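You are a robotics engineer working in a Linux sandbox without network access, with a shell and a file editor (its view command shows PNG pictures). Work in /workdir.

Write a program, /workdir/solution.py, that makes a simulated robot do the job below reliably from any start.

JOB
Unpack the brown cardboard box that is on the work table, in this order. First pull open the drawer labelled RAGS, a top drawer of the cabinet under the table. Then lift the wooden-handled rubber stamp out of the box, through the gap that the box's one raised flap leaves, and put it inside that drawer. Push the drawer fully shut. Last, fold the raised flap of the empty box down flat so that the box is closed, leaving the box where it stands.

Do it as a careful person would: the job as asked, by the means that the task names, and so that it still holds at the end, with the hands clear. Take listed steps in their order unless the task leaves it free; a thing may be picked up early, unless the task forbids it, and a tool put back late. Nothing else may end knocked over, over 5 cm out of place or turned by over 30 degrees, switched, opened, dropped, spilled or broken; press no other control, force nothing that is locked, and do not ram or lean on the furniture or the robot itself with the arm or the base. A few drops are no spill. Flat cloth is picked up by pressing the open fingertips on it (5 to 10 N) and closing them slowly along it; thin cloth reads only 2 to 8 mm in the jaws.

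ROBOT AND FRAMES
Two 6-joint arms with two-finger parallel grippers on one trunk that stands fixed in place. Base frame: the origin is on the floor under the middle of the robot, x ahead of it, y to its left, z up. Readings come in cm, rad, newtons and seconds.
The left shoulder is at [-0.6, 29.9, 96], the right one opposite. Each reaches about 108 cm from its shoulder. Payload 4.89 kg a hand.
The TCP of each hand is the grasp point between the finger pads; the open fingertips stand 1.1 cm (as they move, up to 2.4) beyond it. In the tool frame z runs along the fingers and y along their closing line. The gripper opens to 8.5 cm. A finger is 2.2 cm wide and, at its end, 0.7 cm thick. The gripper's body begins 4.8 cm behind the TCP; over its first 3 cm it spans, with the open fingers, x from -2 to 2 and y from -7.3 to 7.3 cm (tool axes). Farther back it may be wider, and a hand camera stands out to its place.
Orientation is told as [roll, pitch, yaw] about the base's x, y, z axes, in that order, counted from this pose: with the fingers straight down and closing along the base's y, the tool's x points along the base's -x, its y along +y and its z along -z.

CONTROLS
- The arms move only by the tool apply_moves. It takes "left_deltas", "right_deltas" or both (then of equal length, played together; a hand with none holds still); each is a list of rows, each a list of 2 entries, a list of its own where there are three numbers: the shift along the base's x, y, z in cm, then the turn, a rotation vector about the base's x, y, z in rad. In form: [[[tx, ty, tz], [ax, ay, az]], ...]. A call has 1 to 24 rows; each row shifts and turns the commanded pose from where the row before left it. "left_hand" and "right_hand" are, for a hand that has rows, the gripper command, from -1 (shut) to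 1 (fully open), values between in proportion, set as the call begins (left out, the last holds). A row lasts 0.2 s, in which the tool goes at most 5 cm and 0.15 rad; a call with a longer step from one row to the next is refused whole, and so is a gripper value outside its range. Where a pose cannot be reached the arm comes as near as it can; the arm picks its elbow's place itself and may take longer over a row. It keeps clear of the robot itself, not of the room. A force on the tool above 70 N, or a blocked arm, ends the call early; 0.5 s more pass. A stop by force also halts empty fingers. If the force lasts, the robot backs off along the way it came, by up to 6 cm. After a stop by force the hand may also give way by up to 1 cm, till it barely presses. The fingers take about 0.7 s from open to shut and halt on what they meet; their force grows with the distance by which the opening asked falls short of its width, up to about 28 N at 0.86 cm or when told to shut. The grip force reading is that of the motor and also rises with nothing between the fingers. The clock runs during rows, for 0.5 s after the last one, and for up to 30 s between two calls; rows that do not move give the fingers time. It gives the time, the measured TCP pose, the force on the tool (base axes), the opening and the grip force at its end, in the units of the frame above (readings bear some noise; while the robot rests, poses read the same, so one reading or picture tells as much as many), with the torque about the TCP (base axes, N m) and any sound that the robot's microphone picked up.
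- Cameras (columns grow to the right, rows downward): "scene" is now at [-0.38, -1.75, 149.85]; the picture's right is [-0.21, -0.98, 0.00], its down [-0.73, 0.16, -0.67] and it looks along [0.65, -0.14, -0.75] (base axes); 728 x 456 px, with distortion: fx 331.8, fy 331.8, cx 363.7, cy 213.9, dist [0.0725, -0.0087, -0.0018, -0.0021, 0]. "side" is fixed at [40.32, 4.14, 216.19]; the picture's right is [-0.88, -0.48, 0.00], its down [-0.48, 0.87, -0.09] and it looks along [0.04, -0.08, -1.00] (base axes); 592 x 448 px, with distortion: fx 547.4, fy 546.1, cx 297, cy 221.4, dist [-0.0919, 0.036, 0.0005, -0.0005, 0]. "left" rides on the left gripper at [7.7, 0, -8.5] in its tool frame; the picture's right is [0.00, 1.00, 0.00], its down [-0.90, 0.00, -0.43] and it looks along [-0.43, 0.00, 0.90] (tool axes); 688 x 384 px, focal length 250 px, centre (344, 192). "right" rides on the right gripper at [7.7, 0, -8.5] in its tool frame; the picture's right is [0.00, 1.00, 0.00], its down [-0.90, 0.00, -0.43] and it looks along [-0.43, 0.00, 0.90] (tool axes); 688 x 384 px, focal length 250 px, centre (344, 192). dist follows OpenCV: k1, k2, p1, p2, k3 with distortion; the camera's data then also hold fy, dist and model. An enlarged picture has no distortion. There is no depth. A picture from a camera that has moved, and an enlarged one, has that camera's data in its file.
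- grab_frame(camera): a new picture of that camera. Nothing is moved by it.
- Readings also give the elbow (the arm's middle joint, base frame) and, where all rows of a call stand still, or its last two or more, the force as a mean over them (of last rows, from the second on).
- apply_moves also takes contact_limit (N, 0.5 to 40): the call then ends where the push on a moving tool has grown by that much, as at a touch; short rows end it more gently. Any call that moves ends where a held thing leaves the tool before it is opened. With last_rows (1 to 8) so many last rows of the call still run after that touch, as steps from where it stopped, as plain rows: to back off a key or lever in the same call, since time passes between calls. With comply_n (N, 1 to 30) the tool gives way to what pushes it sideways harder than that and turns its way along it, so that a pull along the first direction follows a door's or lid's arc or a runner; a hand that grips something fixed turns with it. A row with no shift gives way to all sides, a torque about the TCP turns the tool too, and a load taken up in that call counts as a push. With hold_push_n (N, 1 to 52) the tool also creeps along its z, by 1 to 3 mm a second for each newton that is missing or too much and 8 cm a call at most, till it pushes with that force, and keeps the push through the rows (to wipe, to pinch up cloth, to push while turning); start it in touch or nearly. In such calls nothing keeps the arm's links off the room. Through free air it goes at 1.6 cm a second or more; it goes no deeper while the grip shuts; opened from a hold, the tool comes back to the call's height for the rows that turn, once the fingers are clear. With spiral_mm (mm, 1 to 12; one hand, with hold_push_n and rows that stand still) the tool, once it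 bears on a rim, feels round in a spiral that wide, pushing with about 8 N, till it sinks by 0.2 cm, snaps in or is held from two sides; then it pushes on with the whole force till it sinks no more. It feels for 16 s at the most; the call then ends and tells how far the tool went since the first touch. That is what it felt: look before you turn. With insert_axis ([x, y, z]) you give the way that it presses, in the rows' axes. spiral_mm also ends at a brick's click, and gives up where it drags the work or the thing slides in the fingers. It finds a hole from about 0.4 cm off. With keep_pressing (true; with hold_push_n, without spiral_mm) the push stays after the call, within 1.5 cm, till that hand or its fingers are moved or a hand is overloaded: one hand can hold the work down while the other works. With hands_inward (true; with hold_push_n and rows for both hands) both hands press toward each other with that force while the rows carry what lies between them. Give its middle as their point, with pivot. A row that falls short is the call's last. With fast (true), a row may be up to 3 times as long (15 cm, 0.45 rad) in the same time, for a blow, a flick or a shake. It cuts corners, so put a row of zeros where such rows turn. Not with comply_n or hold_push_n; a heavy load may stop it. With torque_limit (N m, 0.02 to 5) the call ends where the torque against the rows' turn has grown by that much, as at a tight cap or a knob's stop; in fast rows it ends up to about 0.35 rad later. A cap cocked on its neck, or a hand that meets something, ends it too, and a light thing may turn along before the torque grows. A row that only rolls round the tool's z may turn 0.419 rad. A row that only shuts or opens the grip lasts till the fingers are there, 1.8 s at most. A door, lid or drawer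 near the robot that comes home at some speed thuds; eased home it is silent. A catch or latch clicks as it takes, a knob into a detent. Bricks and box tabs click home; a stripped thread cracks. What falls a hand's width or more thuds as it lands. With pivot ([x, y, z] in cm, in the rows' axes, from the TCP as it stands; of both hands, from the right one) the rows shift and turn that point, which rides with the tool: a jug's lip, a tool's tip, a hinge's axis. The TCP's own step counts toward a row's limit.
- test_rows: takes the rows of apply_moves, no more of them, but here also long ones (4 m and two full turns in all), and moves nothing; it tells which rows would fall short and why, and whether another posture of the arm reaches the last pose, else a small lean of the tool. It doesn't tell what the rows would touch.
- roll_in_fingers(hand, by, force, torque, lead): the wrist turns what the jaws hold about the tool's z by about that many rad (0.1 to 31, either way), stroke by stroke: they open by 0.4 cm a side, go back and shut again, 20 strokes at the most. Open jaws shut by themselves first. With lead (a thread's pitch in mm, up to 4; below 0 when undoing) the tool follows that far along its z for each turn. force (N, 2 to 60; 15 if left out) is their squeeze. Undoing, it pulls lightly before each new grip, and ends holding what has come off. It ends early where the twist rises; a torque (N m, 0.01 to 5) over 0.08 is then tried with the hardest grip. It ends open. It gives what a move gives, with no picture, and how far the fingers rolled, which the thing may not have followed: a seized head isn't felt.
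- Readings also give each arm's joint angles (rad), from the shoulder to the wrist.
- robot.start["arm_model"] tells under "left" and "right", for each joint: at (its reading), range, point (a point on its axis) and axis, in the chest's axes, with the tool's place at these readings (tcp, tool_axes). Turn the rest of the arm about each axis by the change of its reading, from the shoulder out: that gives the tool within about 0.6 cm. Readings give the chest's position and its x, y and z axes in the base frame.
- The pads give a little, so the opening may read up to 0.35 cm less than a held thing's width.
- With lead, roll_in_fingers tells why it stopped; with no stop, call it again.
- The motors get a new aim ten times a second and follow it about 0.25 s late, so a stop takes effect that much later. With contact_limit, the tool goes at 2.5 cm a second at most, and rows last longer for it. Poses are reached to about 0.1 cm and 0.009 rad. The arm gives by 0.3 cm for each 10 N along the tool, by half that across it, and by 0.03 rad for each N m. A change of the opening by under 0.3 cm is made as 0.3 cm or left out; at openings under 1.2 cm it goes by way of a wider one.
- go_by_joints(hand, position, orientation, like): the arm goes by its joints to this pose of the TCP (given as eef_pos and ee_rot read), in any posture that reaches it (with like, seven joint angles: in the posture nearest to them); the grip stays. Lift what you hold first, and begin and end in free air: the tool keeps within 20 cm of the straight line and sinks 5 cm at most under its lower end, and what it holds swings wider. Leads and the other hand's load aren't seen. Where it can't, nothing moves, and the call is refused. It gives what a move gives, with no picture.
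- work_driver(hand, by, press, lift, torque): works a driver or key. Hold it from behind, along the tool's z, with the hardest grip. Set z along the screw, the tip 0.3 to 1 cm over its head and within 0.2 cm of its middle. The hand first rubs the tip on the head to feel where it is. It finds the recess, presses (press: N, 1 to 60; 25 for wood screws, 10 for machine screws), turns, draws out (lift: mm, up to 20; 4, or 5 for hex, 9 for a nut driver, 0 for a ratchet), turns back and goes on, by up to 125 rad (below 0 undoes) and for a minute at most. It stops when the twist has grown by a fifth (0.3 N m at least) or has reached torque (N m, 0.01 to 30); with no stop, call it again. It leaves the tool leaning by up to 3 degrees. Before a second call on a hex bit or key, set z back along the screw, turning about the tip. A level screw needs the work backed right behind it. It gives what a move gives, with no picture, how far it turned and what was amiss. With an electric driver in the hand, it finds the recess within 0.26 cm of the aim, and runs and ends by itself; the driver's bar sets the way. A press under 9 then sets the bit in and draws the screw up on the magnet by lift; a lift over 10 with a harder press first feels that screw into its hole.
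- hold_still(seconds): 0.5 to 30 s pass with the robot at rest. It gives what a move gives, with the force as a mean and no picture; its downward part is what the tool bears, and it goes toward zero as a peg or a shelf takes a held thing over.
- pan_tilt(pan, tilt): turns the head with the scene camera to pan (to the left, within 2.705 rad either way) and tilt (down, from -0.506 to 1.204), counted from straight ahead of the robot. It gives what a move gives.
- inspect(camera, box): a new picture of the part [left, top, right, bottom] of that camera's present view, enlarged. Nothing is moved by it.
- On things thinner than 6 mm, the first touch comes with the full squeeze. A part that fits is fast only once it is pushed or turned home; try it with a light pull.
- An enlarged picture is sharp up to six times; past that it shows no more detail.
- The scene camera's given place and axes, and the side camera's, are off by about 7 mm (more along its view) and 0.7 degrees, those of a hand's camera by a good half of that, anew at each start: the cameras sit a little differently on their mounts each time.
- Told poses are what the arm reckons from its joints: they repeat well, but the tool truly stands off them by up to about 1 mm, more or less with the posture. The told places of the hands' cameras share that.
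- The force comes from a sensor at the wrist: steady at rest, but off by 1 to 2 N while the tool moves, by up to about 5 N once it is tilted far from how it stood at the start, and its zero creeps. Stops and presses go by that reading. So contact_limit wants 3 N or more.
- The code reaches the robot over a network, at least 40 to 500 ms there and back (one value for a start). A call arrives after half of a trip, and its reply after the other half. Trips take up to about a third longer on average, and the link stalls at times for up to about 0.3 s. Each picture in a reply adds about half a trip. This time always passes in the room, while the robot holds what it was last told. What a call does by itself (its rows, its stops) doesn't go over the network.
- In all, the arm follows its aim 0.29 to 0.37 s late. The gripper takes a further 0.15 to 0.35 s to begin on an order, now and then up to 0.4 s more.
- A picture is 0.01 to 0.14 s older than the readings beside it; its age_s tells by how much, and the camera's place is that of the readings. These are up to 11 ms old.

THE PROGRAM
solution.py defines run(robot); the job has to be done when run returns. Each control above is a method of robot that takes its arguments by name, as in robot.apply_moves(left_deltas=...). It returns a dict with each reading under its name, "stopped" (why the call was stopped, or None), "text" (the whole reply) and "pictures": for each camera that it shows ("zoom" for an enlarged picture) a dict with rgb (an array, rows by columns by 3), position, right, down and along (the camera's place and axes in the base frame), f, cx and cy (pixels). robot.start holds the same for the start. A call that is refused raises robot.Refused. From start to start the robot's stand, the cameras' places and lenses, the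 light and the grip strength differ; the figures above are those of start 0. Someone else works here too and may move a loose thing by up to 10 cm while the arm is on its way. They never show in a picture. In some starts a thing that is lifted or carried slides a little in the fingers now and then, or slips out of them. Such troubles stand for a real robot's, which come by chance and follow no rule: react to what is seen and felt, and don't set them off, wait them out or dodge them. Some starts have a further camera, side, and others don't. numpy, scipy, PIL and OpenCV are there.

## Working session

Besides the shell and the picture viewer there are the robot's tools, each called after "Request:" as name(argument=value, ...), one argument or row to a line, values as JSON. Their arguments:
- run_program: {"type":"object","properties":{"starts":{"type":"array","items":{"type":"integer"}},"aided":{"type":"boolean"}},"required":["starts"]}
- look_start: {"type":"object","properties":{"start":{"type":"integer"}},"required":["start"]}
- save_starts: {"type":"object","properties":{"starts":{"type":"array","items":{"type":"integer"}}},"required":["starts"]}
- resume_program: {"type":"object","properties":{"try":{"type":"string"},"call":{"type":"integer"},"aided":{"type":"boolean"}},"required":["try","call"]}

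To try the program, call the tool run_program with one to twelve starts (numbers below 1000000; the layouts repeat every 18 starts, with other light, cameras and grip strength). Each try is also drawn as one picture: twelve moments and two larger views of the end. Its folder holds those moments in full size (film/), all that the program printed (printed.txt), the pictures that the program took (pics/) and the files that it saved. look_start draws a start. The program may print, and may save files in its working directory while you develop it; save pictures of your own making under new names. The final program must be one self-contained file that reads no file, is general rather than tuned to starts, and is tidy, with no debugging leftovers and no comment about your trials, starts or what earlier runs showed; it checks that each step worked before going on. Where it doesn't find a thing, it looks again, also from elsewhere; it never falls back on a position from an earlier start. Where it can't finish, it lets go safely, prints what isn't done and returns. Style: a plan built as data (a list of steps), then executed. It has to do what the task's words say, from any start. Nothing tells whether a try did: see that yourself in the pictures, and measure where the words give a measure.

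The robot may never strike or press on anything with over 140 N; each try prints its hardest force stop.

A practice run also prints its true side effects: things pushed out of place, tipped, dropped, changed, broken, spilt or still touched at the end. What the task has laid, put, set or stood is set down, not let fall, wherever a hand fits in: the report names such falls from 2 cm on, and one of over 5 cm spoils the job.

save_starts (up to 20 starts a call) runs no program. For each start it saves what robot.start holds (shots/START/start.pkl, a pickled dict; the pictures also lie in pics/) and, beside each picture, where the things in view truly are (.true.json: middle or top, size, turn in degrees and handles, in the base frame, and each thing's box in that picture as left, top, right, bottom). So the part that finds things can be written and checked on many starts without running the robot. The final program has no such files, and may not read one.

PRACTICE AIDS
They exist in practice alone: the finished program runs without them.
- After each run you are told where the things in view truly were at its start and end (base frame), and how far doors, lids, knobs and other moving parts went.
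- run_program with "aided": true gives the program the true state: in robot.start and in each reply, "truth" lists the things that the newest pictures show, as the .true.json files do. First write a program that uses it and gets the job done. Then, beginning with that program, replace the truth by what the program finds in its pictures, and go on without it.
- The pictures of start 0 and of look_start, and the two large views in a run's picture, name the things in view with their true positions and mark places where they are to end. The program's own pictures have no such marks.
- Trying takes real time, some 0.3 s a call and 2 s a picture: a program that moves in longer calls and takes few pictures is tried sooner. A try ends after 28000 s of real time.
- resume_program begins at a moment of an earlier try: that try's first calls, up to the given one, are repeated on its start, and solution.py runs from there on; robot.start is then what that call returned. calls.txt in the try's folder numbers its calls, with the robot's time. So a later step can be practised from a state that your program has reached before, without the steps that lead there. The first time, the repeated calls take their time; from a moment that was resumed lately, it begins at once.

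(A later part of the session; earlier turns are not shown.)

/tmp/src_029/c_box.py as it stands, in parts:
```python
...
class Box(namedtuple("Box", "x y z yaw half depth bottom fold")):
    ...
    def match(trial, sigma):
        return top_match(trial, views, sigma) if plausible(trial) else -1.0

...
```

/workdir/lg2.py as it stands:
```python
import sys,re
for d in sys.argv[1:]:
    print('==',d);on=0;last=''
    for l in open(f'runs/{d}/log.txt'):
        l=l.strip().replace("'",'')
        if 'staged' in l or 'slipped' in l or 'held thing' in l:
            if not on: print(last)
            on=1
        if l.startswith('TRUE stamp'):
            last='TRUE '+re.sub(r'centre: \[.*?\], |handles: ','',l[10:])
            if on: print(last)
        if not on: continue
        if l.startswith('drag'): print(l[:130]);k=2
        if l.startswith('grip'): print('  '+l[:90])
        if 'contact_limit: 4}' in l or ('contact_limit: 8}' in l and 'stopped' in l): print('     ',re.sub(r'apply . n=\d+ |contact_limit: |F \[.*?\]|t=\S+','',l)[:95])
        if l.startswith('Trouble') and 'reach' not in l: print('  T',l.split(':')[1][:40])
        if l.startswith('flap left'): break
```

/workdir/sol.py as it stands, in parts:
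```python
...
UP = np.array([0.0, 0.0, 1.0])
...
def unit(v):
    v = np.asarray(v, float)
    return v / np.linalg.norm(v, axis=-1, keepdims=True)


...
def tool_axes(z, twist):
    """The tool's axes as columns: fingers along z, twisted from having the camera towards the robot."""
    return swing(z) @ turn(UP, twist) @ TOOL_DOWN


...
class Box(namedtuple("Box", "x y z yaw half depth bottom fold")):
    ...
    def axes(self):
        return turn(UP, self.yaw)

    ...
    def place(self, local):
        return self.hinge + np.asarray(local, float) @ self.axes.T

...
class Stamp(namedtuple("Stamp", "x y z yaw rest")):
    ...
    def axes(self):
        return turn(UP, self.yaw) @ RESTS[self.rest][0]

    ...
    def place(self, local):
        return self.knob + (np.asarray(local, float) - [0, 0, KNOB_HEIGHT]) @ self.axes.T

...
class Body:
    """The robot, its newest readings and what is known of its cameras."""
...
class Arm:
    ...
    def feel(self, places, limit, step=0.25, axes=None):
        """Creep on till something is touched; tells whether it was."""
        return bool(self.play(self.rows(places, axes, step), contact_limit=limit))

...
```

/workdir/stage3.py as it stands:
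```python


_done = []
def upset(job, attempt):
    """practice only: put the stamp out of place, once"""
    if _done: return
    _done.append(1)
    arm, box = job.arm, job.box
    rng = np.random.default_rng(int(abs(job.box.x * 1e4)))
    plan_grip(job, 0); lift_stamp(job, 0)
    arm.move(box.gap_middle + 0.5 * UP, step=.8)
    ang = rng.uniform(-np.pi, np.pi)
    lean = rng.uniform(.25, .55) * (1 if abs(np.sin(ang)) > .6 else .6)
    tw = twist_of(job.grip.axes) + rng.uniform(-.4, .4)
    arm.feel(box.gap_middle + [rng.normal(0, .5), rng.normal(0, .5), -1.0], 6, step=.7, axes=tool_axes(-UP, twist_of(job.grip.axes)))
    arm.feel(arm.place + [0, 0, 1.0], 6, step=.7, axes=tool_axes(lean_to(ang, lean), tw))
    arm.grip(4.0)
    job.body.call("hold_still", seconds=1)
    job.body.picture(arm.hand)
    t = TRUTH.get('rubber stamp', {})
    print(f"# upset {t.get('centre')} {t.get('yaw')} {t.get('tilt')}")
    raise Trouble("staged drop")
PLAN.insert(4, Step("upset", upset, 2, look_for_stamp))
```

Request:
run_program(
  starts=[0,1,2,3,4,5],
  aided=true,
)

```text
start 0: the program ran to its end; ended at 251 s after 104 calls; force stops 0; side effects: none; picture: runs/030_start0/film.png
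truly, at the start (base frame, cm): rag drawer middle [69.4, -4.5, 80.0], slid to 0.0 (shut 0.0, open 40.0); rubber stamp middle [69.0, -6.0, 98.5], turned 0.0 degrees; cardboard box front flap middle [61.1, -6.0, 112.2], turned to 6.0 degrees (shut -90.0, open 60.0); cardboard box right flap middle [75.0, -17.6, 105.2], turned to -90.0 degrees (shut -90.0, open 60.0); cardboard box left flap middle [75.0, 5.6, 105.2], turned to -90.0 degrees (shut -90.0, open 60.0)
truly, at the end (base frame, cm): rag drawer middle [69.4, -4.5, 80.0], slid to 0.0 (shut 0.0, open 40.0); rubber stamp middle [65.5, -4.6, 79.6], turned -1.0 degrees; cardboard box front flap middle [68.3, -6.0, 105.7], turned to -90.0 degrees (shut -90.0, open 60.0)
truly, parts that move: rag drawer slides from 0 (shut) to 400 (open) mm: 0 at the start, 0 to 218.8 on the way, 0 at the end; cardboard box front flap turns from -90 (shut) to 60 (open) degrees: 6 at the start, -90 to 12 on the way, -90 at the end; cardboard box right flap turns from -90 (shut) to 60 (open) degrees: -90 at the start, -90 to -90 on the way, -90 at the end; cardboard box left flap turns from -90 (shut) to 60 (open) degrees: -90 at the start, -90 to -90 on the way, -90 at the end; cardboard box back flap turns from -90 (shut) to 60 (open) degrees: -90 at the start, -90 to -90 on the way, -90 at the end; card drawer slides from 0 (shut) to 400 (open) mm: 0 at the start, 0 to 0 on the way, 0 at the end
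# upset [68.4, -4.9, 98.5] -14.0 0
Trouble trying to upset: staged drop
The job is done.

start 1: the program ran to its end; ended at 238 s after 104 calls; force stops 0; side effects: none; picture: runs/030_start1/film.png
truly, at the start (base frame, cm): rag drawer middle [64.4, -4.5, 80.0], slid to 0.0 (shut 0.0, open 40.0); rubber stamp middle [64.0, -6.0, 98.5], turned 0.0 degrees; cardboard box front flap middle [56.1, -6.0, 112.2], turned to 6.0 degrees (shut -90.0, open 60.0); cardboard box left flap middle [70.0, 5.6, 105.2], turned to -90.0 degrees (shut -90.0, open 60.0)
truly, at the end (base frame, cm): rag drawer middle [64.4, -4.5, 80.0], slid to 0.0 (shut 0.0, open 40.0); rubber stamp middle [60.2, -4.9, 79.7], turned 5.0 degrees; cardboard box front flap middle [63.4, -6.0, 105.7], turned to -90.0 degrees (shut -90.0, open 60.0)
truly, parts that move: rag drawer slides from 0 (shut) to 400 (open) mm: 0 at the start, 0 to 219.2 on the way, 0 at the end; cardboard box front flap turns from -90 (shut) to 60 (open) degrees: 6 at the start, -90 to 6 on the way, -90 at the end; cardboard box left flap turns from -90 (shut) to 60 (open) degrees: -90 at the start, -90 to -90 on the way, -90 at the end; cardboard box right flap turns from -90 (shut) to 60 (open) degrees: -90 at the start, -90 to -90 on the way, -90 at the end; cardboard box back flap turns from -90 (shut) to 60 (open) degrees: -90 at the start, -90 to -90 on the way, -90 at the end; card drawer slides from 0 (shut) to 400 (open) mm: 0 at the start, 0 to 0 on the way, 0 at the end
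# upset [63.1, -5.9, 98.5] 5.0 0
Trouble trying to upset: staged drop
The job is done.

start 2: the program ran to its end; ended at 646 s after 266 calls; force stops 0; side effects: none; picture: runs/030_start2/film.png
truly, at the start (base frame, cm): rag drawer middle [74.4, -4.5, 80.0], slid to 0.0 (shut 0.0, open 40.0); rubber stamp middle [74.0, -6.0, 98.5], turned 0.0 degrees; cardboard box front flap middle [66.1, -6.0, 112.2], turned to 6.0 degrees (shut -90.0, open 60.0)
truly, at the end (base frame, cm): rag drawer middle [52.5, -4.5, 80.0], slid to 21.9 (shut 0.0, open 40.0); rubber stamp middle [80.2, -17.6, 96.2], turned 13.0 degrees; rag drawer top [62.1, -4.5, 75.7], turned 0.0 degrees; cardboard box front flap middle [62.3, -6.0, 110.5], turned to 43.3 degrees (shut -90.0, open 60.0)
truly, parts that move: rag drawer slides from 0 (shut) to 400 (open) mm: 0 at the start, 0 to 219 on the way, 219 at the end; cardboard box front flap turns from -90 (shut) to 60 (open) degrees: 6 at the start, 6 to 43.3 on the way, 43.3 at the end; cardboard box left flap turns from -90 (shut) to 60 (open) degrees: -90 at the start, -90 to -90 on the way, -90 at the end; cardboard box right flap turns from -90 (shut) to 60 (open) degrees: -90 at the start, -90 to -90 on the way, -90 at the end; cardboard box back flap turns from -90 (shut) to 60 (open) degrees: -90 at the start, -90 to -90 on the way, -90 at the end; card drawer slides from 0 (shut) to 400 (open) mm: 0 at the start, 0 to 0 on the way, 0 at the end
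# upset [72.9, -13.7, 96.2] 14.0 89
Trouble trying to upset: staged drop
Trouble trying to find the stamp: the stamp is not in sight
Trouble trying to get at the stamp: the flap was in the way
Trouble trying to find the stamp: the stamp is not in sight
Trouble trying to get at the stamp: the stamp lay out of the hand's reach
Trouble trying to find the stamp: the stamp is not in sight
Trouble trying to find the stamp: the stamp is not in sight
Trouble trying to find the stamp: the stamp is not in sight
Trouble trying to get at the stamp: the hand has no room
Trouble trying to find the stamp: the stamp is not in sight
Trouble trying to find the stamp: the stamp is not in sight
Trouble trying to find the stamp: the stamp is not in sight
Trouble trying to get at the stamp: the hand has no room
Trouble trying to find the stamp: the stamp is not in sight
Trouble trying to find the stamp: the stamp is not in sight
Trouble trying to find the stamp: the stamp is not in sight
Trouble trying to get at the stamp: the hand has no room
Trouble trying to find the stamp: the stamp is not in sight
Trouble trying to find the stamp: the stamp is not in sight
Trouble trying to find the stamp: the stamp is not in sight
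Trouble trying to find the stamp: the stamp is not in sight
Trouble trying to find the stamp: the stamp is not in sight
Not done:

start 3: the program ran to its end; ended at 266 s after 106 calls; force stops 0; side effects: none; picture: runs/030_start3/film.png
truly, at the start (base frame, cm): rag drawer middle [74.4, 5.5, 80.0], slid to 0.0 (shut 0.0, open 40.0); rubber stamp middle [74.0, 4.0, 98.5], turned 0.0 degrees; cardboard box front flap middle [66.1, 4.0, 112.2], turned to 6.0 degrees (shut -90.0, open 60.0)
truly, at the end (base frame, cm): rag drawer middle [74.4, 5.5, 80.0], slid to 0.0 (shut 0.0, open 40.0); rubber stamp middle [70.8, 3.2, 79.8], turned -24.0 degrees; cardboard box front flap middle [73.4, 4.0, 105.7], turned to -90.0 degrees (shut -90.0, open 60.0)
truly, parts that move: rag drawer slides from 0 (shut) to 400 (open) mm: 0 at the start, 0 to 219.6 on the way, 0 at the end; cardboard box front flap turns from -90 (shut) to 60 (open) degrees: 6 at the start, -90 to 6 on the way, -90 at the end; cardboard box left flap turns from -90 (shut) to 60 (open) degrees: -90 at the start, -90 to -90 on the way, -90 at the end; cardboard box right flap turns from -90 (shut) to 60 (open) degrees: -90 at the start, -90 to -90 on the way, -90 at the end; cardboard box back flap turns from -90 (shut) to 60 (open) degrees: -90 at the start, -90 to -90 on the way, -90 at the end; card drawer slides from 0 (shut) to 400 (open) mm: 0 at the start, 0 to 0 on the way, 0 at the end
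# upset [71.6, 4.1, 98.5] -17.0 0
Trouble trying to upset: staged drop
The job is done.

start 4: the program ran to its end; ended at 229 s after 103 calls; force stops 0; side effects: none; picture: runs/030_start4/film.png
truly, at the start (base frame, cm): rag drawer middle [69.4, -4.5, 80.0], slid to 0.0 (shut 0.0, open 40.0); rubber stamp middle [69.0, -6.0, 98.5], turned 0.0 degrees; cardboard box front flap middle [61.1, -6.0, 112.2], turned to 6.0 degrees (shut -90.0, open 60.0)
truly, at the end (base frame, cm): rag drawer middle [69.4, -4.5, 80.0], slid to 0.0 (shut 0.0, open 40.0); rubber stamp middle [65.4, -4.5, 79.8], turned -2.0 degrees; cardboard box front flap middle [68.3, -6.0, 105.7], turned to -90.0 degrees (shut -90.0, open 60.0)
truly, parts that move: rag drawer slides from 0 (shut) to 400 (open) mm: 0 at the start, 0 to 218.8 on the way, 0 at the end; cardboard box front flap turns from -90 (shut) to 60 (open) degrees: 6 at the start, -90 to 6 on the way, -90 at the end; cardboard box left flap turns from -90 (shut) to 60 (open) degrees: -90 at the start, -90 to -90 on the way, -90 at the end; cardboard box right flap turns from -90 (shut) to 60 (open) degrees: -90 at the start, -90 to -90 on the way, -90 at the end; cardboard box back flap turns from -90 (shut) to 60 (open) degrees: -90 at the start, -90 to -90 on the way, -90 at the end; card drawer slides from 0 (shut) to 400 (open) mm: 0 at the start, 0 to 0 on the way, 0 at the end; kitchen scale tare button slides from 0 (shut) to 2 (open) mm: -0 at the start, -0 to -0 on the way, -0 at the end
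# upset [67.6, -6.1, 98.5] -2.0 0
Trouble trying to upset: staged drop
The job is done.

start 5: the program ran to its end; ended at 430 s after 179 calls; force stops 0; side effects: none; picture: runs/030_start5/film.png
truly, at the start (base frame, cm): rag drawer middle [64.4, -4.5, 80.0], slid to 0.0 (shut 0.0, open 40.0); rubber stamp middle [64.0, -6.0, 98.5], turned 0.0 degrees; cardboard box front flap middle [56.1, -6.0, 112.2], turned to 6.0 degrees (shut -90.0, open 60.0); cardboard box left flap middle [70.0, 5.6, 105.2], turned to -90.0 degrees (shut -90.0, open 60.0); cardboard box right flap middle [70.0, -17.6, 105.2], turned to -90.0 degrees (shut -90.0, open 60.0)
truly, at the end (base frame, cm): rag drawer middle [64.4, -4.5, 80.0], slid to 0.0 (shut 0.0, open 40.0); rubber stamp middle [56.6, -4.2, 77.3], turned -58.0 degrees; cardboard box front flap middle [63.3, -6.0, 105.7], turned to -90.0 degrees (shut -90.0, open 60.0)
truly, parts that move: rag drawer slides from 0 (shut) to 400 (open) mm: 0 at the start, 0 to 218.8 on the way, 0 at the end; cardboard box front flap turns from -90 (shut) to 60 (open) degrees: 6 at the start, -90 to 44.4 on the way, -90 at the end; cardboard box left flap turns from -90 (shut) to 60 (open) degrees: -90 at the start, -90 to -90 on the way, -90 at the end; cardboard box right flap turns from -90 (shut) to 60 (open) degrees: -90 at the start, -90 to -90 on the way, -90 at the end; cardboard box back flap turns from -90 (shut) to 60 (open) degrees: -90 at the start, -90 to -90 on the way, -90 at the end; card drawer slides from 0 (shut) to 400 (open) mm: 0 at the start, 0 to 0 on the way, 0 at the end
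# upset [65.7, -11.2, 96.2] 13.0 89
Trouble trying to upset: staged drop
Trouble trying to get at the stamp: the flap was in the way
Trouble trying to find the stamp: the stamp is not in sight
Trouble trying to get at the stamp: the stamp lay out of the hand's reach
Trouble trying to get at the stamp: the stamp lay out of the hand's reach
Trouble trying to get at the stamp: the stamp lay out of the hand's reach
The job is done.
```

```bash
cd /workdir; python lg2.py 030_start2 | head -24; python lg2.py 030_start5 | head -40
```

```text
== 030_start2
TRUE {yaw: 14.0, tilt: 89, [[73.4, -15.8, 96.2]]}
  T  staged drop
  T  the stamp is not in sight
  grip [[73.48, -14.73, 97.71], [0.24, -0.32, -0.92]] 1.64 4.7 -3.23
  T  the flap was in the way
  T  the stamp is not in sight
  grip [[74.6, -14.35, 97.4], [0.07, -0.53, -0.85]] 1.64 6.3 -1.04
drag [[74.65, -11.69, 99.02], [0.12, -0.53, -0.84], [73.47, -7.51, 99.4], [0.0, 0.0, -1.0]] 1.57 0.09
       {4} at [74.64, -11.67, 99.04] [-0.136, 0.555, 1.529]  op 0.0
TRUE {yaw: 13.0, tilt: 89, [[80.7, -19.7, 96.2]]}
  T  the stamp is not in sight
  T  the stamp is not in sight
  T  the stamp is not in sight
  grip [[72.36, 3.87, 102.16], [0.12, 0.53, -0.84]] 1.54 3.9 -4.88
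  T  the hand has no room
  T  the stamp is not in sight
  T  the stamp is not in sight
  T  the stamp is not in sight
  grip [[72.54, 4.18, 101.77], [0.0, 0.53, -0.85]] 1.54 3.9 -5.01
  T  the hand has no room
  T  the stamp is not in sight
  T  the stamp is not in sight
  T  the stamp is not in sight
== 030_start5
TRUE {yaw: 13.0, tilt: 89, [[66.1, -13.4, 96.2]]}
  T  staged drop
  grip [[64.96, -12.53, 97.5], [-0.0, -0.24, -0.97]] 1.64 6.3 -1.94
  T  the flap was in the way
  T  the stamp is not in sight
  grip [[65.03, -12.87, 97.4], [0.17, -0.42, -0.89]] 1.64 5.5 -0.58
drag [[63.48, -10.64, 98.96], [-0.0, -0.33, -0.95], [62.55, -6.0, 99.08], [-0.12, 0.0, -0.99]] 1.57 0.30
       {4} at [63.5, -10.6, 99.01] [0.0, 0.337, 1.565]  op 0.0
TRUE {yaw: -25.0, tilt: 89, [[63.0, -9.8, 96.2]]}
  grip [[63.08, -9.26, 97.87], [-0.03, -0.03, -1.0]] 1.53 3.9 -0.15
drag [[62.47, -6.6, 99.28], [-0.07, 0.07, -1.0], [62.7, -4.75, 99.29], [-0.07, 0.04, -1.0]] -2.01 0.30
       {4} at [62.48, -6.6, 99.26] [-0.092, 0.033, -2.009]  op 0.0
TRUE {yaw: -34.0, tilt: 89, [[62.7, -8.7, 96.2]]}
  grip [[63.09, -7.99, 97.59], [-0.04, -0.12, -0.99]] 1.11 3.9 -0.00
drag [[65.48, -7.98, 98.32], [0.24, -0.0, -0.97], [63.18, -8.37, 98.39], [-0.03, 0.0, -1.0]] -1.58 0.11
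       {4} at [65.42, -7.89, 98.37] [0.241, 0.002, -1.574]  op 0.0
TRUE {yaw: -50.0, tilt: 89, [[60.2, -8.1, 96.2]]}
  grip [[65.12, -6.34, 98.79], [0.24, -0.07, -0.97]] 2.16 3.6 0.23
       {4} at [65.16, -6.33, 98.88] [-0.171, 0.19, 2.142]  op 3.59
TRUE {yaw: -58.0, tilt: 89, [[32.9, -5.3, 77.3]]}
TRUE {yaw: -58.0, tilt: 89, [[54.8, -5.3, 77.3]]}
       {4} at [66.36, -6.07, 108.39] [-0.002, -0.188, -0.002]  op 0.0 stopped in row 9 (right hand): 
       {4} at [72.7, -6.1, 108.95] [-0.002, -0.189, -0.002]  op 0.0
       {4} at [72.68, -6.09, 108.4] [-0.002, -0.189, -0.002]  op 0.0 stopped in row 6 (right hand): t
```

```bash
cd /workdir; grep -n "drag" -B12 -A12 runs/030_start2/log.txt | cut -c1-170 | head -40; cat runs/030_start2/printed.txt | head -5; ls runs/030_start2 runs/030_start2/film
```

```text
101-  t=174.2 apply r n=6 {} at [69.55, -12.01, 128.48] [-0.351, 0.003, 1.567] F [0.7, 0.9, -0.7] op 4.68 
102-   pic 26 grab_frame {'camera': 'right'}
103-  t=176.3 apply r n=5 {} at [73.42, -1.99, 128.51] [-0.352, 0.005, 1.567] F [0.3, 0.3, -1.2] op 4.68 
104-   pic 27 grab_frame {'camera': 'right'}
105-box [67.0, -6.03, 105.64, -0.0, 18.23, 26.59, 94.42, -0.82] 0.46
106-box [67.0, -6.03, 105.64, -0.0, 18.23, 26.59, 94.42, -0.82] 0.46
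107-  t=186.4 apply r n=16 {'right_hand': 0.1, 'contact_limit': 8} at [78.59, -9.06, 109.52] [0.005, -0.002, 0.003] F [0.6, 0.3, -0.3] op 4.68 
108-   pic 28 grab_frame {'camera': 'right'}
109-  t=189.9 apply r n=3 {'right_hand': 0.1, 'contact_limit': 8} at [78.43, -3.05, 109.73] [-0.005, -0.004, -0.005] F [0.3, 0.1, -0.7] op 4.68 
110-   pic 29 grab_frame {'camera': 'right'}
111-stamp [73.55, -15.93, 96.3, 0.26] on its side 0.31
112-grip [[74.6, -14.35, 97.4], [0.07, -0.53, -0.85]] 1.64 6.3 -1.04
113:drag [[74.65, -11.69, 99.02], [0.12, -0.53, -0.84], [73.47, -7.51, 99.4], [0.0, 0.0, -1.0]] 1.57 0.09
114-  t=198.7 apply r n=14 {'right_hand': -1.0} at [73.54, -6.04, 108.86] [0.002, 0.005, 1.574] F [0.4, 0.6, -1.1] op 0.0 
115-  t=202.7 apply r n=16 {'contact_limit': 8} at [74.16, -9.79, 101.95] [-0.136, 0.555, 1.529] F [2.4, -2.0, 0.9] op 0.0 
116-  t=205.7 apply r n=11 {'contact_limit': 4} at [74.64, -11.67, 99.04] [-0.136, 0.555, 1.529] F [2.5, -1.6, 1.1] op 0.0 
117-  t=209.1 apply r n=13 {'contact_limit': 8} at [73.44, -7.5, 99.43] [0.0, 0.002, 1.569] F [0.0, 0.0, -1.5] op 0.0 
118-Trouble trying to get at the stamp: the stamp lay out of the hand's reach
119-  t=210.9 apply r n=5 {'contact_limit': 8} at [73.43, -7.53, 101.39] [-0.002, 0.0, 1.569] F [0.3, 0.4, -0.9] op 0.0 
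120-  t=214.7 apply r n=15 {'contact_limit': 8} at [73.45, -6.0, 108.58] [-0.002, 0.002, 1.569] F [0.5, 0.4, -1.0] op 0.0 
121-  t=217.0 apply r n=8 {} at [72.5, -6.05, 128.47] [-0.344, -0.002, 1.571] F [0.5, 0.7, -1.5] op 0.0 
122-  t=218.4 apply r n=3 {} at [68.5, -12.02, 128.38] [-0.352, 0.005, 1.571] F [0.8, 0.9, -1.3] op 0.0 
123-   TRUE stamp{'centre': [80.2, -17.6, 96.2], 'yaw': 13.0, 'tilt': 89, 'handles': [[80.7, -19.7, 96.2]]}
124-   pic 30 grab_frame {'camera': 'right'}
125-  t=220.4 apply r n=5 {} at [73.45, -1.99, 128.47] [-0.351, -0.002, 1.571] F [0.4, 0.5, -1.0] op 0.0 
# upset [72.9, -13.7, 96.2] 14.0 89
Trouble trying to upset: staged drop
Trouble trying to find the stamp: the stamp is not in sight
Trouble trying to get at the stamp: the flap was in the way
Trouble trying to find the stamp: the stamp is not in sight
runs/030_start2:
calls.txt
film
film.png
log.txt
pics
pics.pkl
printed.txt
solution.py

runs/030_start2/film:
00_0s.png
01_18s.png
02_40s.png
03_75s.png
04_101s.png
05_141s.png
06_199s.png
07_254s.png
08_327s.png
09_414s.png
10_518s.png
11_646s.png
```

```bash
cd /workdir; cat > t_mv.py <<'EOF'
import glob,re,ast,numpy as np
for f in sorted(glob.glob('runs/*/log.txt')):
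    last=None;t=0;between=[]
    for l in open(f):
        l=l.strip()
        m=re.match(r't=([\d.]+)',l)
        if m: t=float(m[1]);between.append(l)
        if l.startswith('TRUE stamp'):
            d=ast.literal_eval(l[10:])
            if last and 'tilt' in d:
                s=np.subtract(d['centre'],last['centre'])
                if np.hypot(*s[:2])>2.5 and abs(s[2])<.3 and d['centre'][2]>90 and abs(d['tilt']-last['tilt'])<5:
                    print(f[5:-8],t,last['centre'],s.round(1),last['yaw'],d['yaw'],d['tilt'],len(between))
            last=d;between=[]
EOF
python t_mv.py
```

```text
015_start2 99.8 [73.5, -6.3, 98.5] [-2.4 -1.3  0. ] 4.0 5.0 0 15
015_start5 138.0 [61.8, -6.6, 98.5] [5.4 3.3 0. ] 11.0 15.0 0 15
015_start6 101.1 [72.0, -6.5, 98.5] [4.1 1.6 0. ] 3.0 -2.0 0 15
019_start0 190.2 [68.2, -2.9, 96.2] [ -1.7 -10.8   0. ] -14.0 -27.0 89 11
019_start2 153.8 [74.5, -0.9, 96.2] [-1.1 -6.3 -0.1] -10.0 -11.0 89 23
019_start3 182.2 [73.1, 9.2, 96.2] [ 1.1 -6.4  0. ] 23.0 26.0 89 23
019_start4 148.5 [65.3, -10.4, 96.2] [1.6 2.2 0. ] -23.0 -23.0 89 21
020_start0 162.4 [70.1, -12.1, 96.2] [-0.9  7.4  0. ] -6.0 -5.0 89 22
020_start2 150.8 [75.6, -10.5, 96.2] [-4.5  8.5  0. ] 17.0 16.0 89 22
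021_start1 203.2 [60.0, -12.6, 96.2] [2.1 5.5 0. ] -14.0 39.0 89 11
021_start2 85.0 [74.0, -6.0, 98.5] [-1.7  2.2  0. ] 0.0 -16.0 0 27
021_start2 124.5 [69.7, -12.1, 125.3] [5.2 9.9 0. ] -34.0 -34.0 26 1
021_start3 170.8 [72.6, 8.8, 96.2] [ 0.6 -3.9  0. ] 27.0 67.0 89 21
024_start6 217.6 [71.1, -12.5, 96.2] [1.8 5.  0. ] -8.0 38.0 89 38
025_start3 244.8 [71.3, -3.1, 96.2] [1.2 5.6 0. ] -31.0 -72.0 89 14
026_start3 543.5 [74.1, 6.9, 96.2] [-1.7 -4.1  0. ] -120.0 -97.0 89 11
027_start3 413.7 [66.1, 8.3, 125.3] [  4.8 -10.   -0.2] -90.0 -90.0 94 1
030_start2 218.4 [72.9, -13.7, 96.2] [ 7.3 -3.9  0. ] 14.0 13.0 89 33
030_start5 191.6 [65.7, -11.2, 96.2] [-1.8  3.4  0. ] 13.0 -25.0 89 28
```

```bash
cd /workdir; grep -n "" runs/030_start2/calls.txt | sed -n '100,116p' | cut -c1-140; cat > solution.py <<'EOF'
def run(robot):
    for cam in ('right',):
        r = robot.grab_frame(camera=cam)
        print([(t['centre'], t['yaw'], t['tilt']) for t in r['truth'] if t['name'] == 'rubber stamp'])
EOF
```

```text
100:100 237.1 s apply_moves
101:101 238.9 s apply_moves
102:102 239.1 s grab_frame
103:103 240.9 s apply_moves
104:104 241.1 s grab_frame
105:105 250.8 s apply_moves
106:106 251.0 s grab_frame
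107:107 254.3 s apply_moves
108:108 254.5 s grab_frame
109:109 259.8 s apply_moves
110:110 263.4 s apply_moves
111:111 263.5 s grab_frame
112:112 265.4 s apply_moves
113:113 265.6 s grab_frame
114:114 269.8 s apply_moves
115:115 272.8 s apply_moves
116:116 273.9 s apply_moves
```

```bash
cd /workdir; awk '$2>188 && $2<222' runs/030_start2/calls.txt
```

```text
83 189.9 s apply_moves
84 190.1 s grab_frame
85 198.7 s apply_moves
86 202.7 s apply_moves
87 205.7 s apply_moves
88 209.1 s apply_moves
89 210.9 s apply_moves
90 214.7 s apply_moves
91 217.0 s apply_moves
92 218.4 s apply_moves
93 218.6 s grab_frame
94 220.4 s apply_moves
95 220.6 s grab_frame
```

Request:
resume_program(
  try="runs/030_start2",
  call=94,
  aided=true,
)

```text
start 2: the program ran to its end; ended at 221 s after 1 calls; force stops 0; side effects: none; picture: runs/031_start2/film.png
truly, at the start (base frame, cm): rag drawer middle [74.4, -4.5, 80.0], slid to 0.0 (shut 0.0, open 40.0); rubber stamp middle [74.0, -6.0, 98.5], turned 0.0 degrees; cardboard box front flap middle [66.1, -6.0, 112.2], turned to 6.0 degrees (shut -90.0, open 60.0)
truly, at the end (base frame, cm): rag drawer middle [52.5, -4.5, 80.0], slid to 21.9 (shut 0.0, open 40.0); rubber stamp middle [80.2, -17.6, 96.2], turned 13.0 degrees; rag drawer top [62.1, -4.5, 75.7], turned 0.0 degrees; cardboard box front flap middle [62.3, -6.0, 110.5], turned to 43.3 degrees (shut -90.0, open 60.0); cardboard box left flap middle [80.0, 5.6, 105.2], turned to -90.0 degrees (shut -90.0, open 60.0); cardboard box back flap middle [86.6, -6.0, 105.7], turned to -90.0 degrees (shut -90.0, open 60.0); cardboard box right flap middle [80.0, -17.6, 105.2], turned to -90.0 degrees (shut -90.0, open 60.0); cardboard box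 middle [80.0, -6.0, 99.6], turned -90.0 degrees
truly, parts that move: rag drawer slides from 0 (shut) to 400 (open) mm: 0 at the start, 0 to 219 on the way, 219 at the end; cardboard box front flap turns from -90 (shut) to 60 (open) degrees: 6 at the start, 6 to 43.3 on the way, 43.3 at the end; cardboard box left flap turns from -90 (shut) to 60 (open) degrees: -90 at the start, -90 to -90 on the way, -90 at the end; cardboard box right flap turns from -90 (shut) to 60 (open) degrees: -90 at the start, -90 to -90 on the way, -90 at the end; cardboard box back flap turns from -90 (shut) to 60 (open) degrees: -90 at the start, -90 to -90 on the way, -90 at the end; card drawer slides from 0 (shut) to 400 (open) mm: 0 at the start, 0 to 0 on the way, 0 at the end
[([80.2, -17.6, 96.2], 13.0, 89)]
```

Request:
resume_program(
  try="runs/030_start2",
  call=85,
  aided=true,
)

```text
start 2: the program ran to its end; ended at 199 s after 1 calls; force stops 0; side effects: stamp was dropped, not set down; rubber stamp was let fall 7 cm into its place; picture: runs/032_start2/film.png
truly, at the start (base frame, cm): rag drawer middle [74.4, -4.5, 80.0], slid to 0.0 (shut 0.0, open 40.0); rubber stamp middle [74.0, -6.0, 98.5], turned 0.0 degrees; cardboard box front flap middle [66.1, -6.0, 112.2], turned to 6.0 degrees (shut -90.0, open 60.0)
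truly, at the end (base frame, cm): rag drawer middle [52.5, -4.5, 80.0], slid to 21.9 (shut 0.0, open 40.0); rubber stamp middle [72.9, -13.7, 96.2], turned 14.0 degrees; rag drawer top [62.1, -4.5, 75.7], turned 0.0 degrees; cardboard box front flap middle [62.3, -6.0, 110.5], turned to 43.3 degrees (shut -90.0, open 60.0); cardboard box back flap middle [86.6, -6.0, 105.7], turned to -90.0 degrees (shut -90.0, open 60.0); cardboard box middle [80.0, -6.0, 99.6], turned -90.0 degrees; cardboard box right flap middle [80.0, -17.6, 105.2], turned to -90.0 degrees (shut -90.0, open 60.0); cardboard box left flap middle [80.0, 5.6, 105.2], turned to -90.0 degrees (shut -90.0, open 60.0); masking tape middle [78.1, -16.0, 76.9], turned 0.0 degrees; steel tongs middle [101.4, 17.6, 95.2], turned 2.0 degrees; shop rag middle [55.0, 2.0, 75.8], its own corners [[49.6, -10.4, 75.8], [49.8, -10.3, 76.0], [48.8, 13.6, 76.0], [48.6, 13.6, 75.8]], 52% lying open; valve seat ring middle [90.5, 26.6, 94.9], turned 0.0 degrees; nail brush middle [48.1, -17.0, 77.4], turned 0.0 degrees; valve seat ring middle [96.4, 26.7, 94.9], turned 20.0 degrees; measuring jug middle [115.5, -5.0, 101.2], turned 90.0 degrees; valve seat ring middle [90.5, 32.0, 94.9], turned 40.0 degrees
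truly, parts that move: rag drawer slides from 0 (shut) to 400 (open) mm: 0 at the start, 0 to 219 on the way, 219 at the end; cardboard box front flap turns from -90 (shut) to 60 (open) degrees: 6 at the start, 6 to 43.3 on the way, 43.3 at the end; cardboard box left flap turns from -90 (shut) to 60 (open) degrees: -90 at the start, -90 to -90 on the way, -90 at the end; cardboard box right flap turns from -90 (shut) to 60 (open) degrees: -90 at the start, -90 to -90 on the way, -90 at the end; cardboard box back flap turns from -90 (shut) to 60 (open) degrees: -90 at the start, -90 to -90 on the way, -90 at the end; card drawer slides from 0 (shut) to 400 (open) mm: 0 at the start, 0 to 0 on the way, 0 at the end
[([72.9, -13.7, 96.2], 14.0, 89)]
```

```bash
cd /workdir; cat sol.py > solution.py; cat >> solution.py <<'EOF'

def run(robot):
    b = Body(robot); arm = Arm(b, 'right')
    def look(tag):
        r = robot.grab_frame(camera='right')
        print(tag, arm.place.round(1).tolist(), b.readings['right_wrist_force'], [(t['centre'], t['yaw'], t['tilt']) for t in r['truth'] if t['name'] == 'rubber stamp'])
    z = unit([0.12, -0.53, -0.84]); A = tool_axes(z, 1.57); P = np.array([74.65, -11.69, 99.02])
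    arm.feel(P - 3.5 * z, 8, step=.5, axes=A); look('a')
    for k in (2, 1, 0):
        arm.feel(P - k * z, 4, step=.35); look('b')
    Q = np.array([73.47, -7.51, 99.4])
    for s in (.25, .5, 1):
        arm.feel(P + s * (Q - P), 8, step=.35, axes=tool_axes(unit(z * (1 - s) - s * UP), 1.57)); look('c')
EOF
```

```text
(no output)
```

Request:
resume_program(
  try="runs/030_start2",
  call=85,
  aided=true,
)

```text
start 2: the program ran to its end; ended at 215 s after 14 calls; force stops 0; side effects: none; picture: runs/033_start2/film.png
truly, at the start (base frame, cm): rag drawer middle [74.4, -4.5, 80.0], slid to 0.0 (shut 0.0, open 40.0); rubber stamp middle [74.0, -6.0, 98.5], turned 0.0 degrees; cardboard box front flap middle [66.1, -6.0, 112.2], turned to 6.0 degrees (shut -90.0, open 60.0)
truly, at the end (base frame, cm): rag drawer middle [52.5, -4.5, 80.0], slid to 21.9 (shut 0.0, open 40.0); rag drawer top [62.1, -4.5, 75.7], turned 0.0 degrees; cardboard box front flap middle [62.3, -6.0, 110.5], turned to 43.3 degrees (shut -90.0, open 60.0); cardboard box middle [80.0, -6.0, 99.6], turned -90.0 degrees; cardboard box right flap middle [80.0, -17.6, 105.2], turned to -90.0 degrees (shut -90.0, open 60.0); cardboard box back flap middle [86.6, -6.0, 105.7], turned to -90.0 degrees (shut -90.0, open 60.0); cardboard box left flap middle [80.0, 5.6, 105.2], turned to -90.0 degrees (shut -90.0, open 60.0); masking tape middle [78.1, -16.0, 76.9], turned 0.0 degrees; shop rag middle [55.0, 2.0, 75.8], its own corners [[49.6, -10.4, 75.8], [49.8, -10.3, 76.0], [48.8, 13.6, 76.0], [48.6, 13.6, 75.8]], 52% lying open; nail brush middle [48.1, -17.0, 77.4], turned 0.0 degrees; card drawer middle [74.4, -4.5, 64.0], slid to 0.0 (shut 0.0, open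 40.0); steel tongs middle [101.4, 17.6, 95.2], turned 2.0 degrees; valve seat ring middle [90.5, 26.6, 94.9], turned 0.0 degrees; valve seat ring middle [96.4, 26.7, 94.9], turned 20.0 degrees; measuring jug middle [115.5, -5.0, 101.2], turned 90.0 degrees; valve seat ring middle [90.5, 32.0, 94.9], turned 40.0 degrees
truly, parts that move: rag drawer slides from 0 (shut) to 400 (open) mm: 0 at the start, 0 to 219 on the way, 219 at the end; cardboard box front flap turns from -90 (shut) to 60 (open) degrees: 6 at the start, 6 to 43.3 on the way, 43.3 at the end; cardboard box back flap turns from -90 (shut) to 60 (open) degrees: -90 at the start, -90 to -90 on the way, -90 at the end; cardboard box right flap turns from -90 (shut) to 60 (open) degrees: -90 at the start, -90 to -90 on the way, -90 at the end; cardboard box left flap turns from -90 (shut) to 60 (open) degrees: -90 at the start, -90 to -90 on the way, -90 at the end; card drawer slides from 0 (shut) to 400 (open) mm: 0 at the start, 0 to 0 on the way, 0 at the end
a [74.2, -9.8, 101.9] [2.6, -2.0, 0.8] []
b [74.4, -10.6, 100.8] [2.6, -2.2, 0.7] []
b [74.6, -11.2, 99.9] [2.5, -1.6, 0.8] []
b [74.6, -11.7, 99.0] [2.3, -1.8, 0.3] []
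c [74.4, -10.6, 99.1] [1.8, -1.5, 0.2] []
c [74.0, -9.7, 99.2] [1.4, -1.0, 0.1] []
c [73.5, -7.4, 99.5] [0.0, 0.4, -0.8] []
```

```bash
cd /workdir; ls runs/033_start2/pics runs/032_start2/pics | grep png; python - <<'EOF'
from PIL import Image
import glob
f=sorted(glob.glob('runs/032_start2/pics/*right.png'))[-1:]+sorted(glob.glob('runs/033_start2/pics/*right.png'))[:3]
print(f)
W=Image.new('RGB',(1000,560))
for i,p in enumerate(f): W.paste(Image.open(p).resize((500,280)),(i%2*500,i//2*280))
W.save('/tmp/m.png')
EOF
```

```text
111_right.png
113_right.png
115_right.png
117_right.png
119_right.png
121_right.png
123_right.png
126_right.png
['runs/032_start2/pics/111_right.png', 'runs/033_start2/pics/113_right.png', 'runs/033_start2/pics/115_right.png', 'runs/033_start2/pics/117_right.png']
```

View /tmp/m.png

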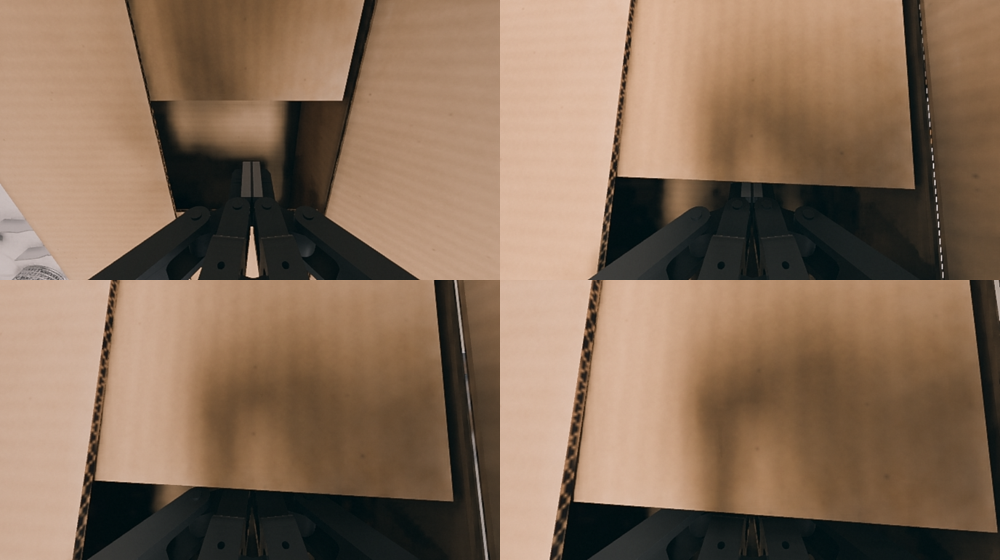

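```bash
cd /workdir; cat sol.py > solution.py; cat >> solution.py <<'EOF'

def run(robot):
    b = Body(robot); arm = Arm(b, 'right'); H = arm.place; HA = arm.axes
    z = unit([0.12, -0.53, -0.84]); A = tool_axes(z, 1.57); P = np.array([74.65, -11.69, 99.02])
    def look(tag):
        at = arm.place.round(1).tolist()
        arm.feel(arm.place - 2 * arm.axes[:, 2], 8, step=.5); arm.feel(H, 8, step=.5, axes=HA)
        r = robot.grab_frame(camera='right')
        print(tag, at, [(t['centre'], t['yaw']) for t in r['truth'] if t['name'] == 'rubber stamp'])
    Q = np.array([73.47, -7.51, 99.4])
    for stage in range(5):
        arm.feel(P - 3.5 * z, 8, step=.5, axes=A)
        if stage: arm.feel(P, 4, step=.35)
        if stage > 1:
            s = [.25, .5, 1][stage - 2]
            arm.feel(P + s * (Q - P), 8, step=.35, axes=tool_axes(unit(z * (1 - s) - s * UP), 1.57))
        look(stage)
EOF
```

```text
(no output)
```

Request:
resume_program(
  try="runs/030_start2",
  call=85,
  aided=true,
)

```text
start 2: the program ran to its end; ended at 268 s after 27 calls; force stops 0; side effects: none; picture: runs/034_start2/film.png
truly, at the start (base frame, cm): rag drawer middle [74.4, -4.5, 80.0], slid to 0.0 (shut 0.0, open 40.0); rubber stamp middle [74.0, -6.0, 98.5], turned 0.0 degrees; cardboard box front flap middle [66.1, -6.0, 112.2], turned to 6.0 degrees (shut -90.0, open 60.0)
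truly, at the end (base frame, cm): rag drawer middle [52.5, -4.5, 80.0], slid to 21.9 (shut 0.0, open 40.0); rag drawer top [62.1, -4.5, 75.7], turned 0.0 degrees; cardboard box front flap middle [62.3, -6.0, 110.5], turned to 43.3 degrees (shut -90.0, open 60.0); cardboard box back flap middle [86.6, -6.0, 105.7], turned to -90.0 degrees (shut -90.0, open 60.0); cardboard box middle [80.0, -6.0, 99.6], turned -90.0 degrees; cardboard box right flap middle [80.0, -17.6, 105.2], turned to -90.0 degrees (shut -90.0, open 60.0); cardboard box left flap middle [80.0, 5.6, 105.2], turned to -90.0 degrees (shut -90.0, open 60.0); masking tape middle [78.1, -16.0, 76.9], turned 0.0 degrees; steel tongs middle [101.4, 17.6, 95.2], turned 2.0 degrees; shop rag middle [55.0, 2.0, 75.8], its own corners [[49.6, -10.4, 75.8], [49.8, -10.3, 76.0], [48.8, 13.6, 76.0], [48.6, 13.6, 75.8]], 52% lying open; valve seat ring middle [90.5, 26.6, 94.9], turned 0.0 degrees; nail brush middle [48.1, -17.0, 77.4], turned 0.0 degrees; valve seat ring middle [96.4, 26.7, 94.9], turned 20.0 degrees; measuring jug middle [115.5, -5.0, 101.2], turned 90.0 degrees; valve seat ring middle [90.5, 32.0, 94.9], turned 40.0 degrees; card drawer middle [74.4, -4.5, 64.0], slid to 0.0 (shut 0.0, open 40.0)
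truly, parts that move: rag drawer slides from 0 (shut) to 400 (open) mm: 0 at the start, 0 to 219 on the way, 219 at the end; cardboard box front flap turns from -90 (shut) to 60 (open) degrees: 6 at the start, 6 to 43.3 on the way, 43.3 at the end; cardboard box back flap turns from -90 (shut) to 60 (open) degrees: -90 at the start, -90 to -90 on the way, -90 at the end; cardboard box right flap turns from -90 (shut) to 60 (open) degrees: -90 at the start, -90 to -90 on the way, -90 at the end; cardboard box left flap turns from -90 (shut) to 60 (open) degrees: -90 at the start, -90 to -90 on the way, -90 at the end; card drawer slides from 0 (shut) to 400 (open) mm: 0 at the start, 0 to 0 on the way, 0 at the end
0 [74.2, -9.8, 101.9] []
1 [74.7, -11.6, 99.0] []
2 [74.4, -10.7, 99.1] []
3 [74.0, -9.6, 99.2] []
4 [73.5, -7.5, 99.5] []
```

```bash
cd /workdir; sed -i 's/lean = rng.uniform(.25, .55) \* (1 if abs(np.sin(ang)) > .6 else .6)/ang = rng.choice([-1, 1]) * np.pi \/ 2 + rng.uniform(-1, 1); lean = rng.uniform(.42, .58)/' stage3.py; cat sol.py stage3.py dbg.py > solution.py
```

```text
(no output)
```

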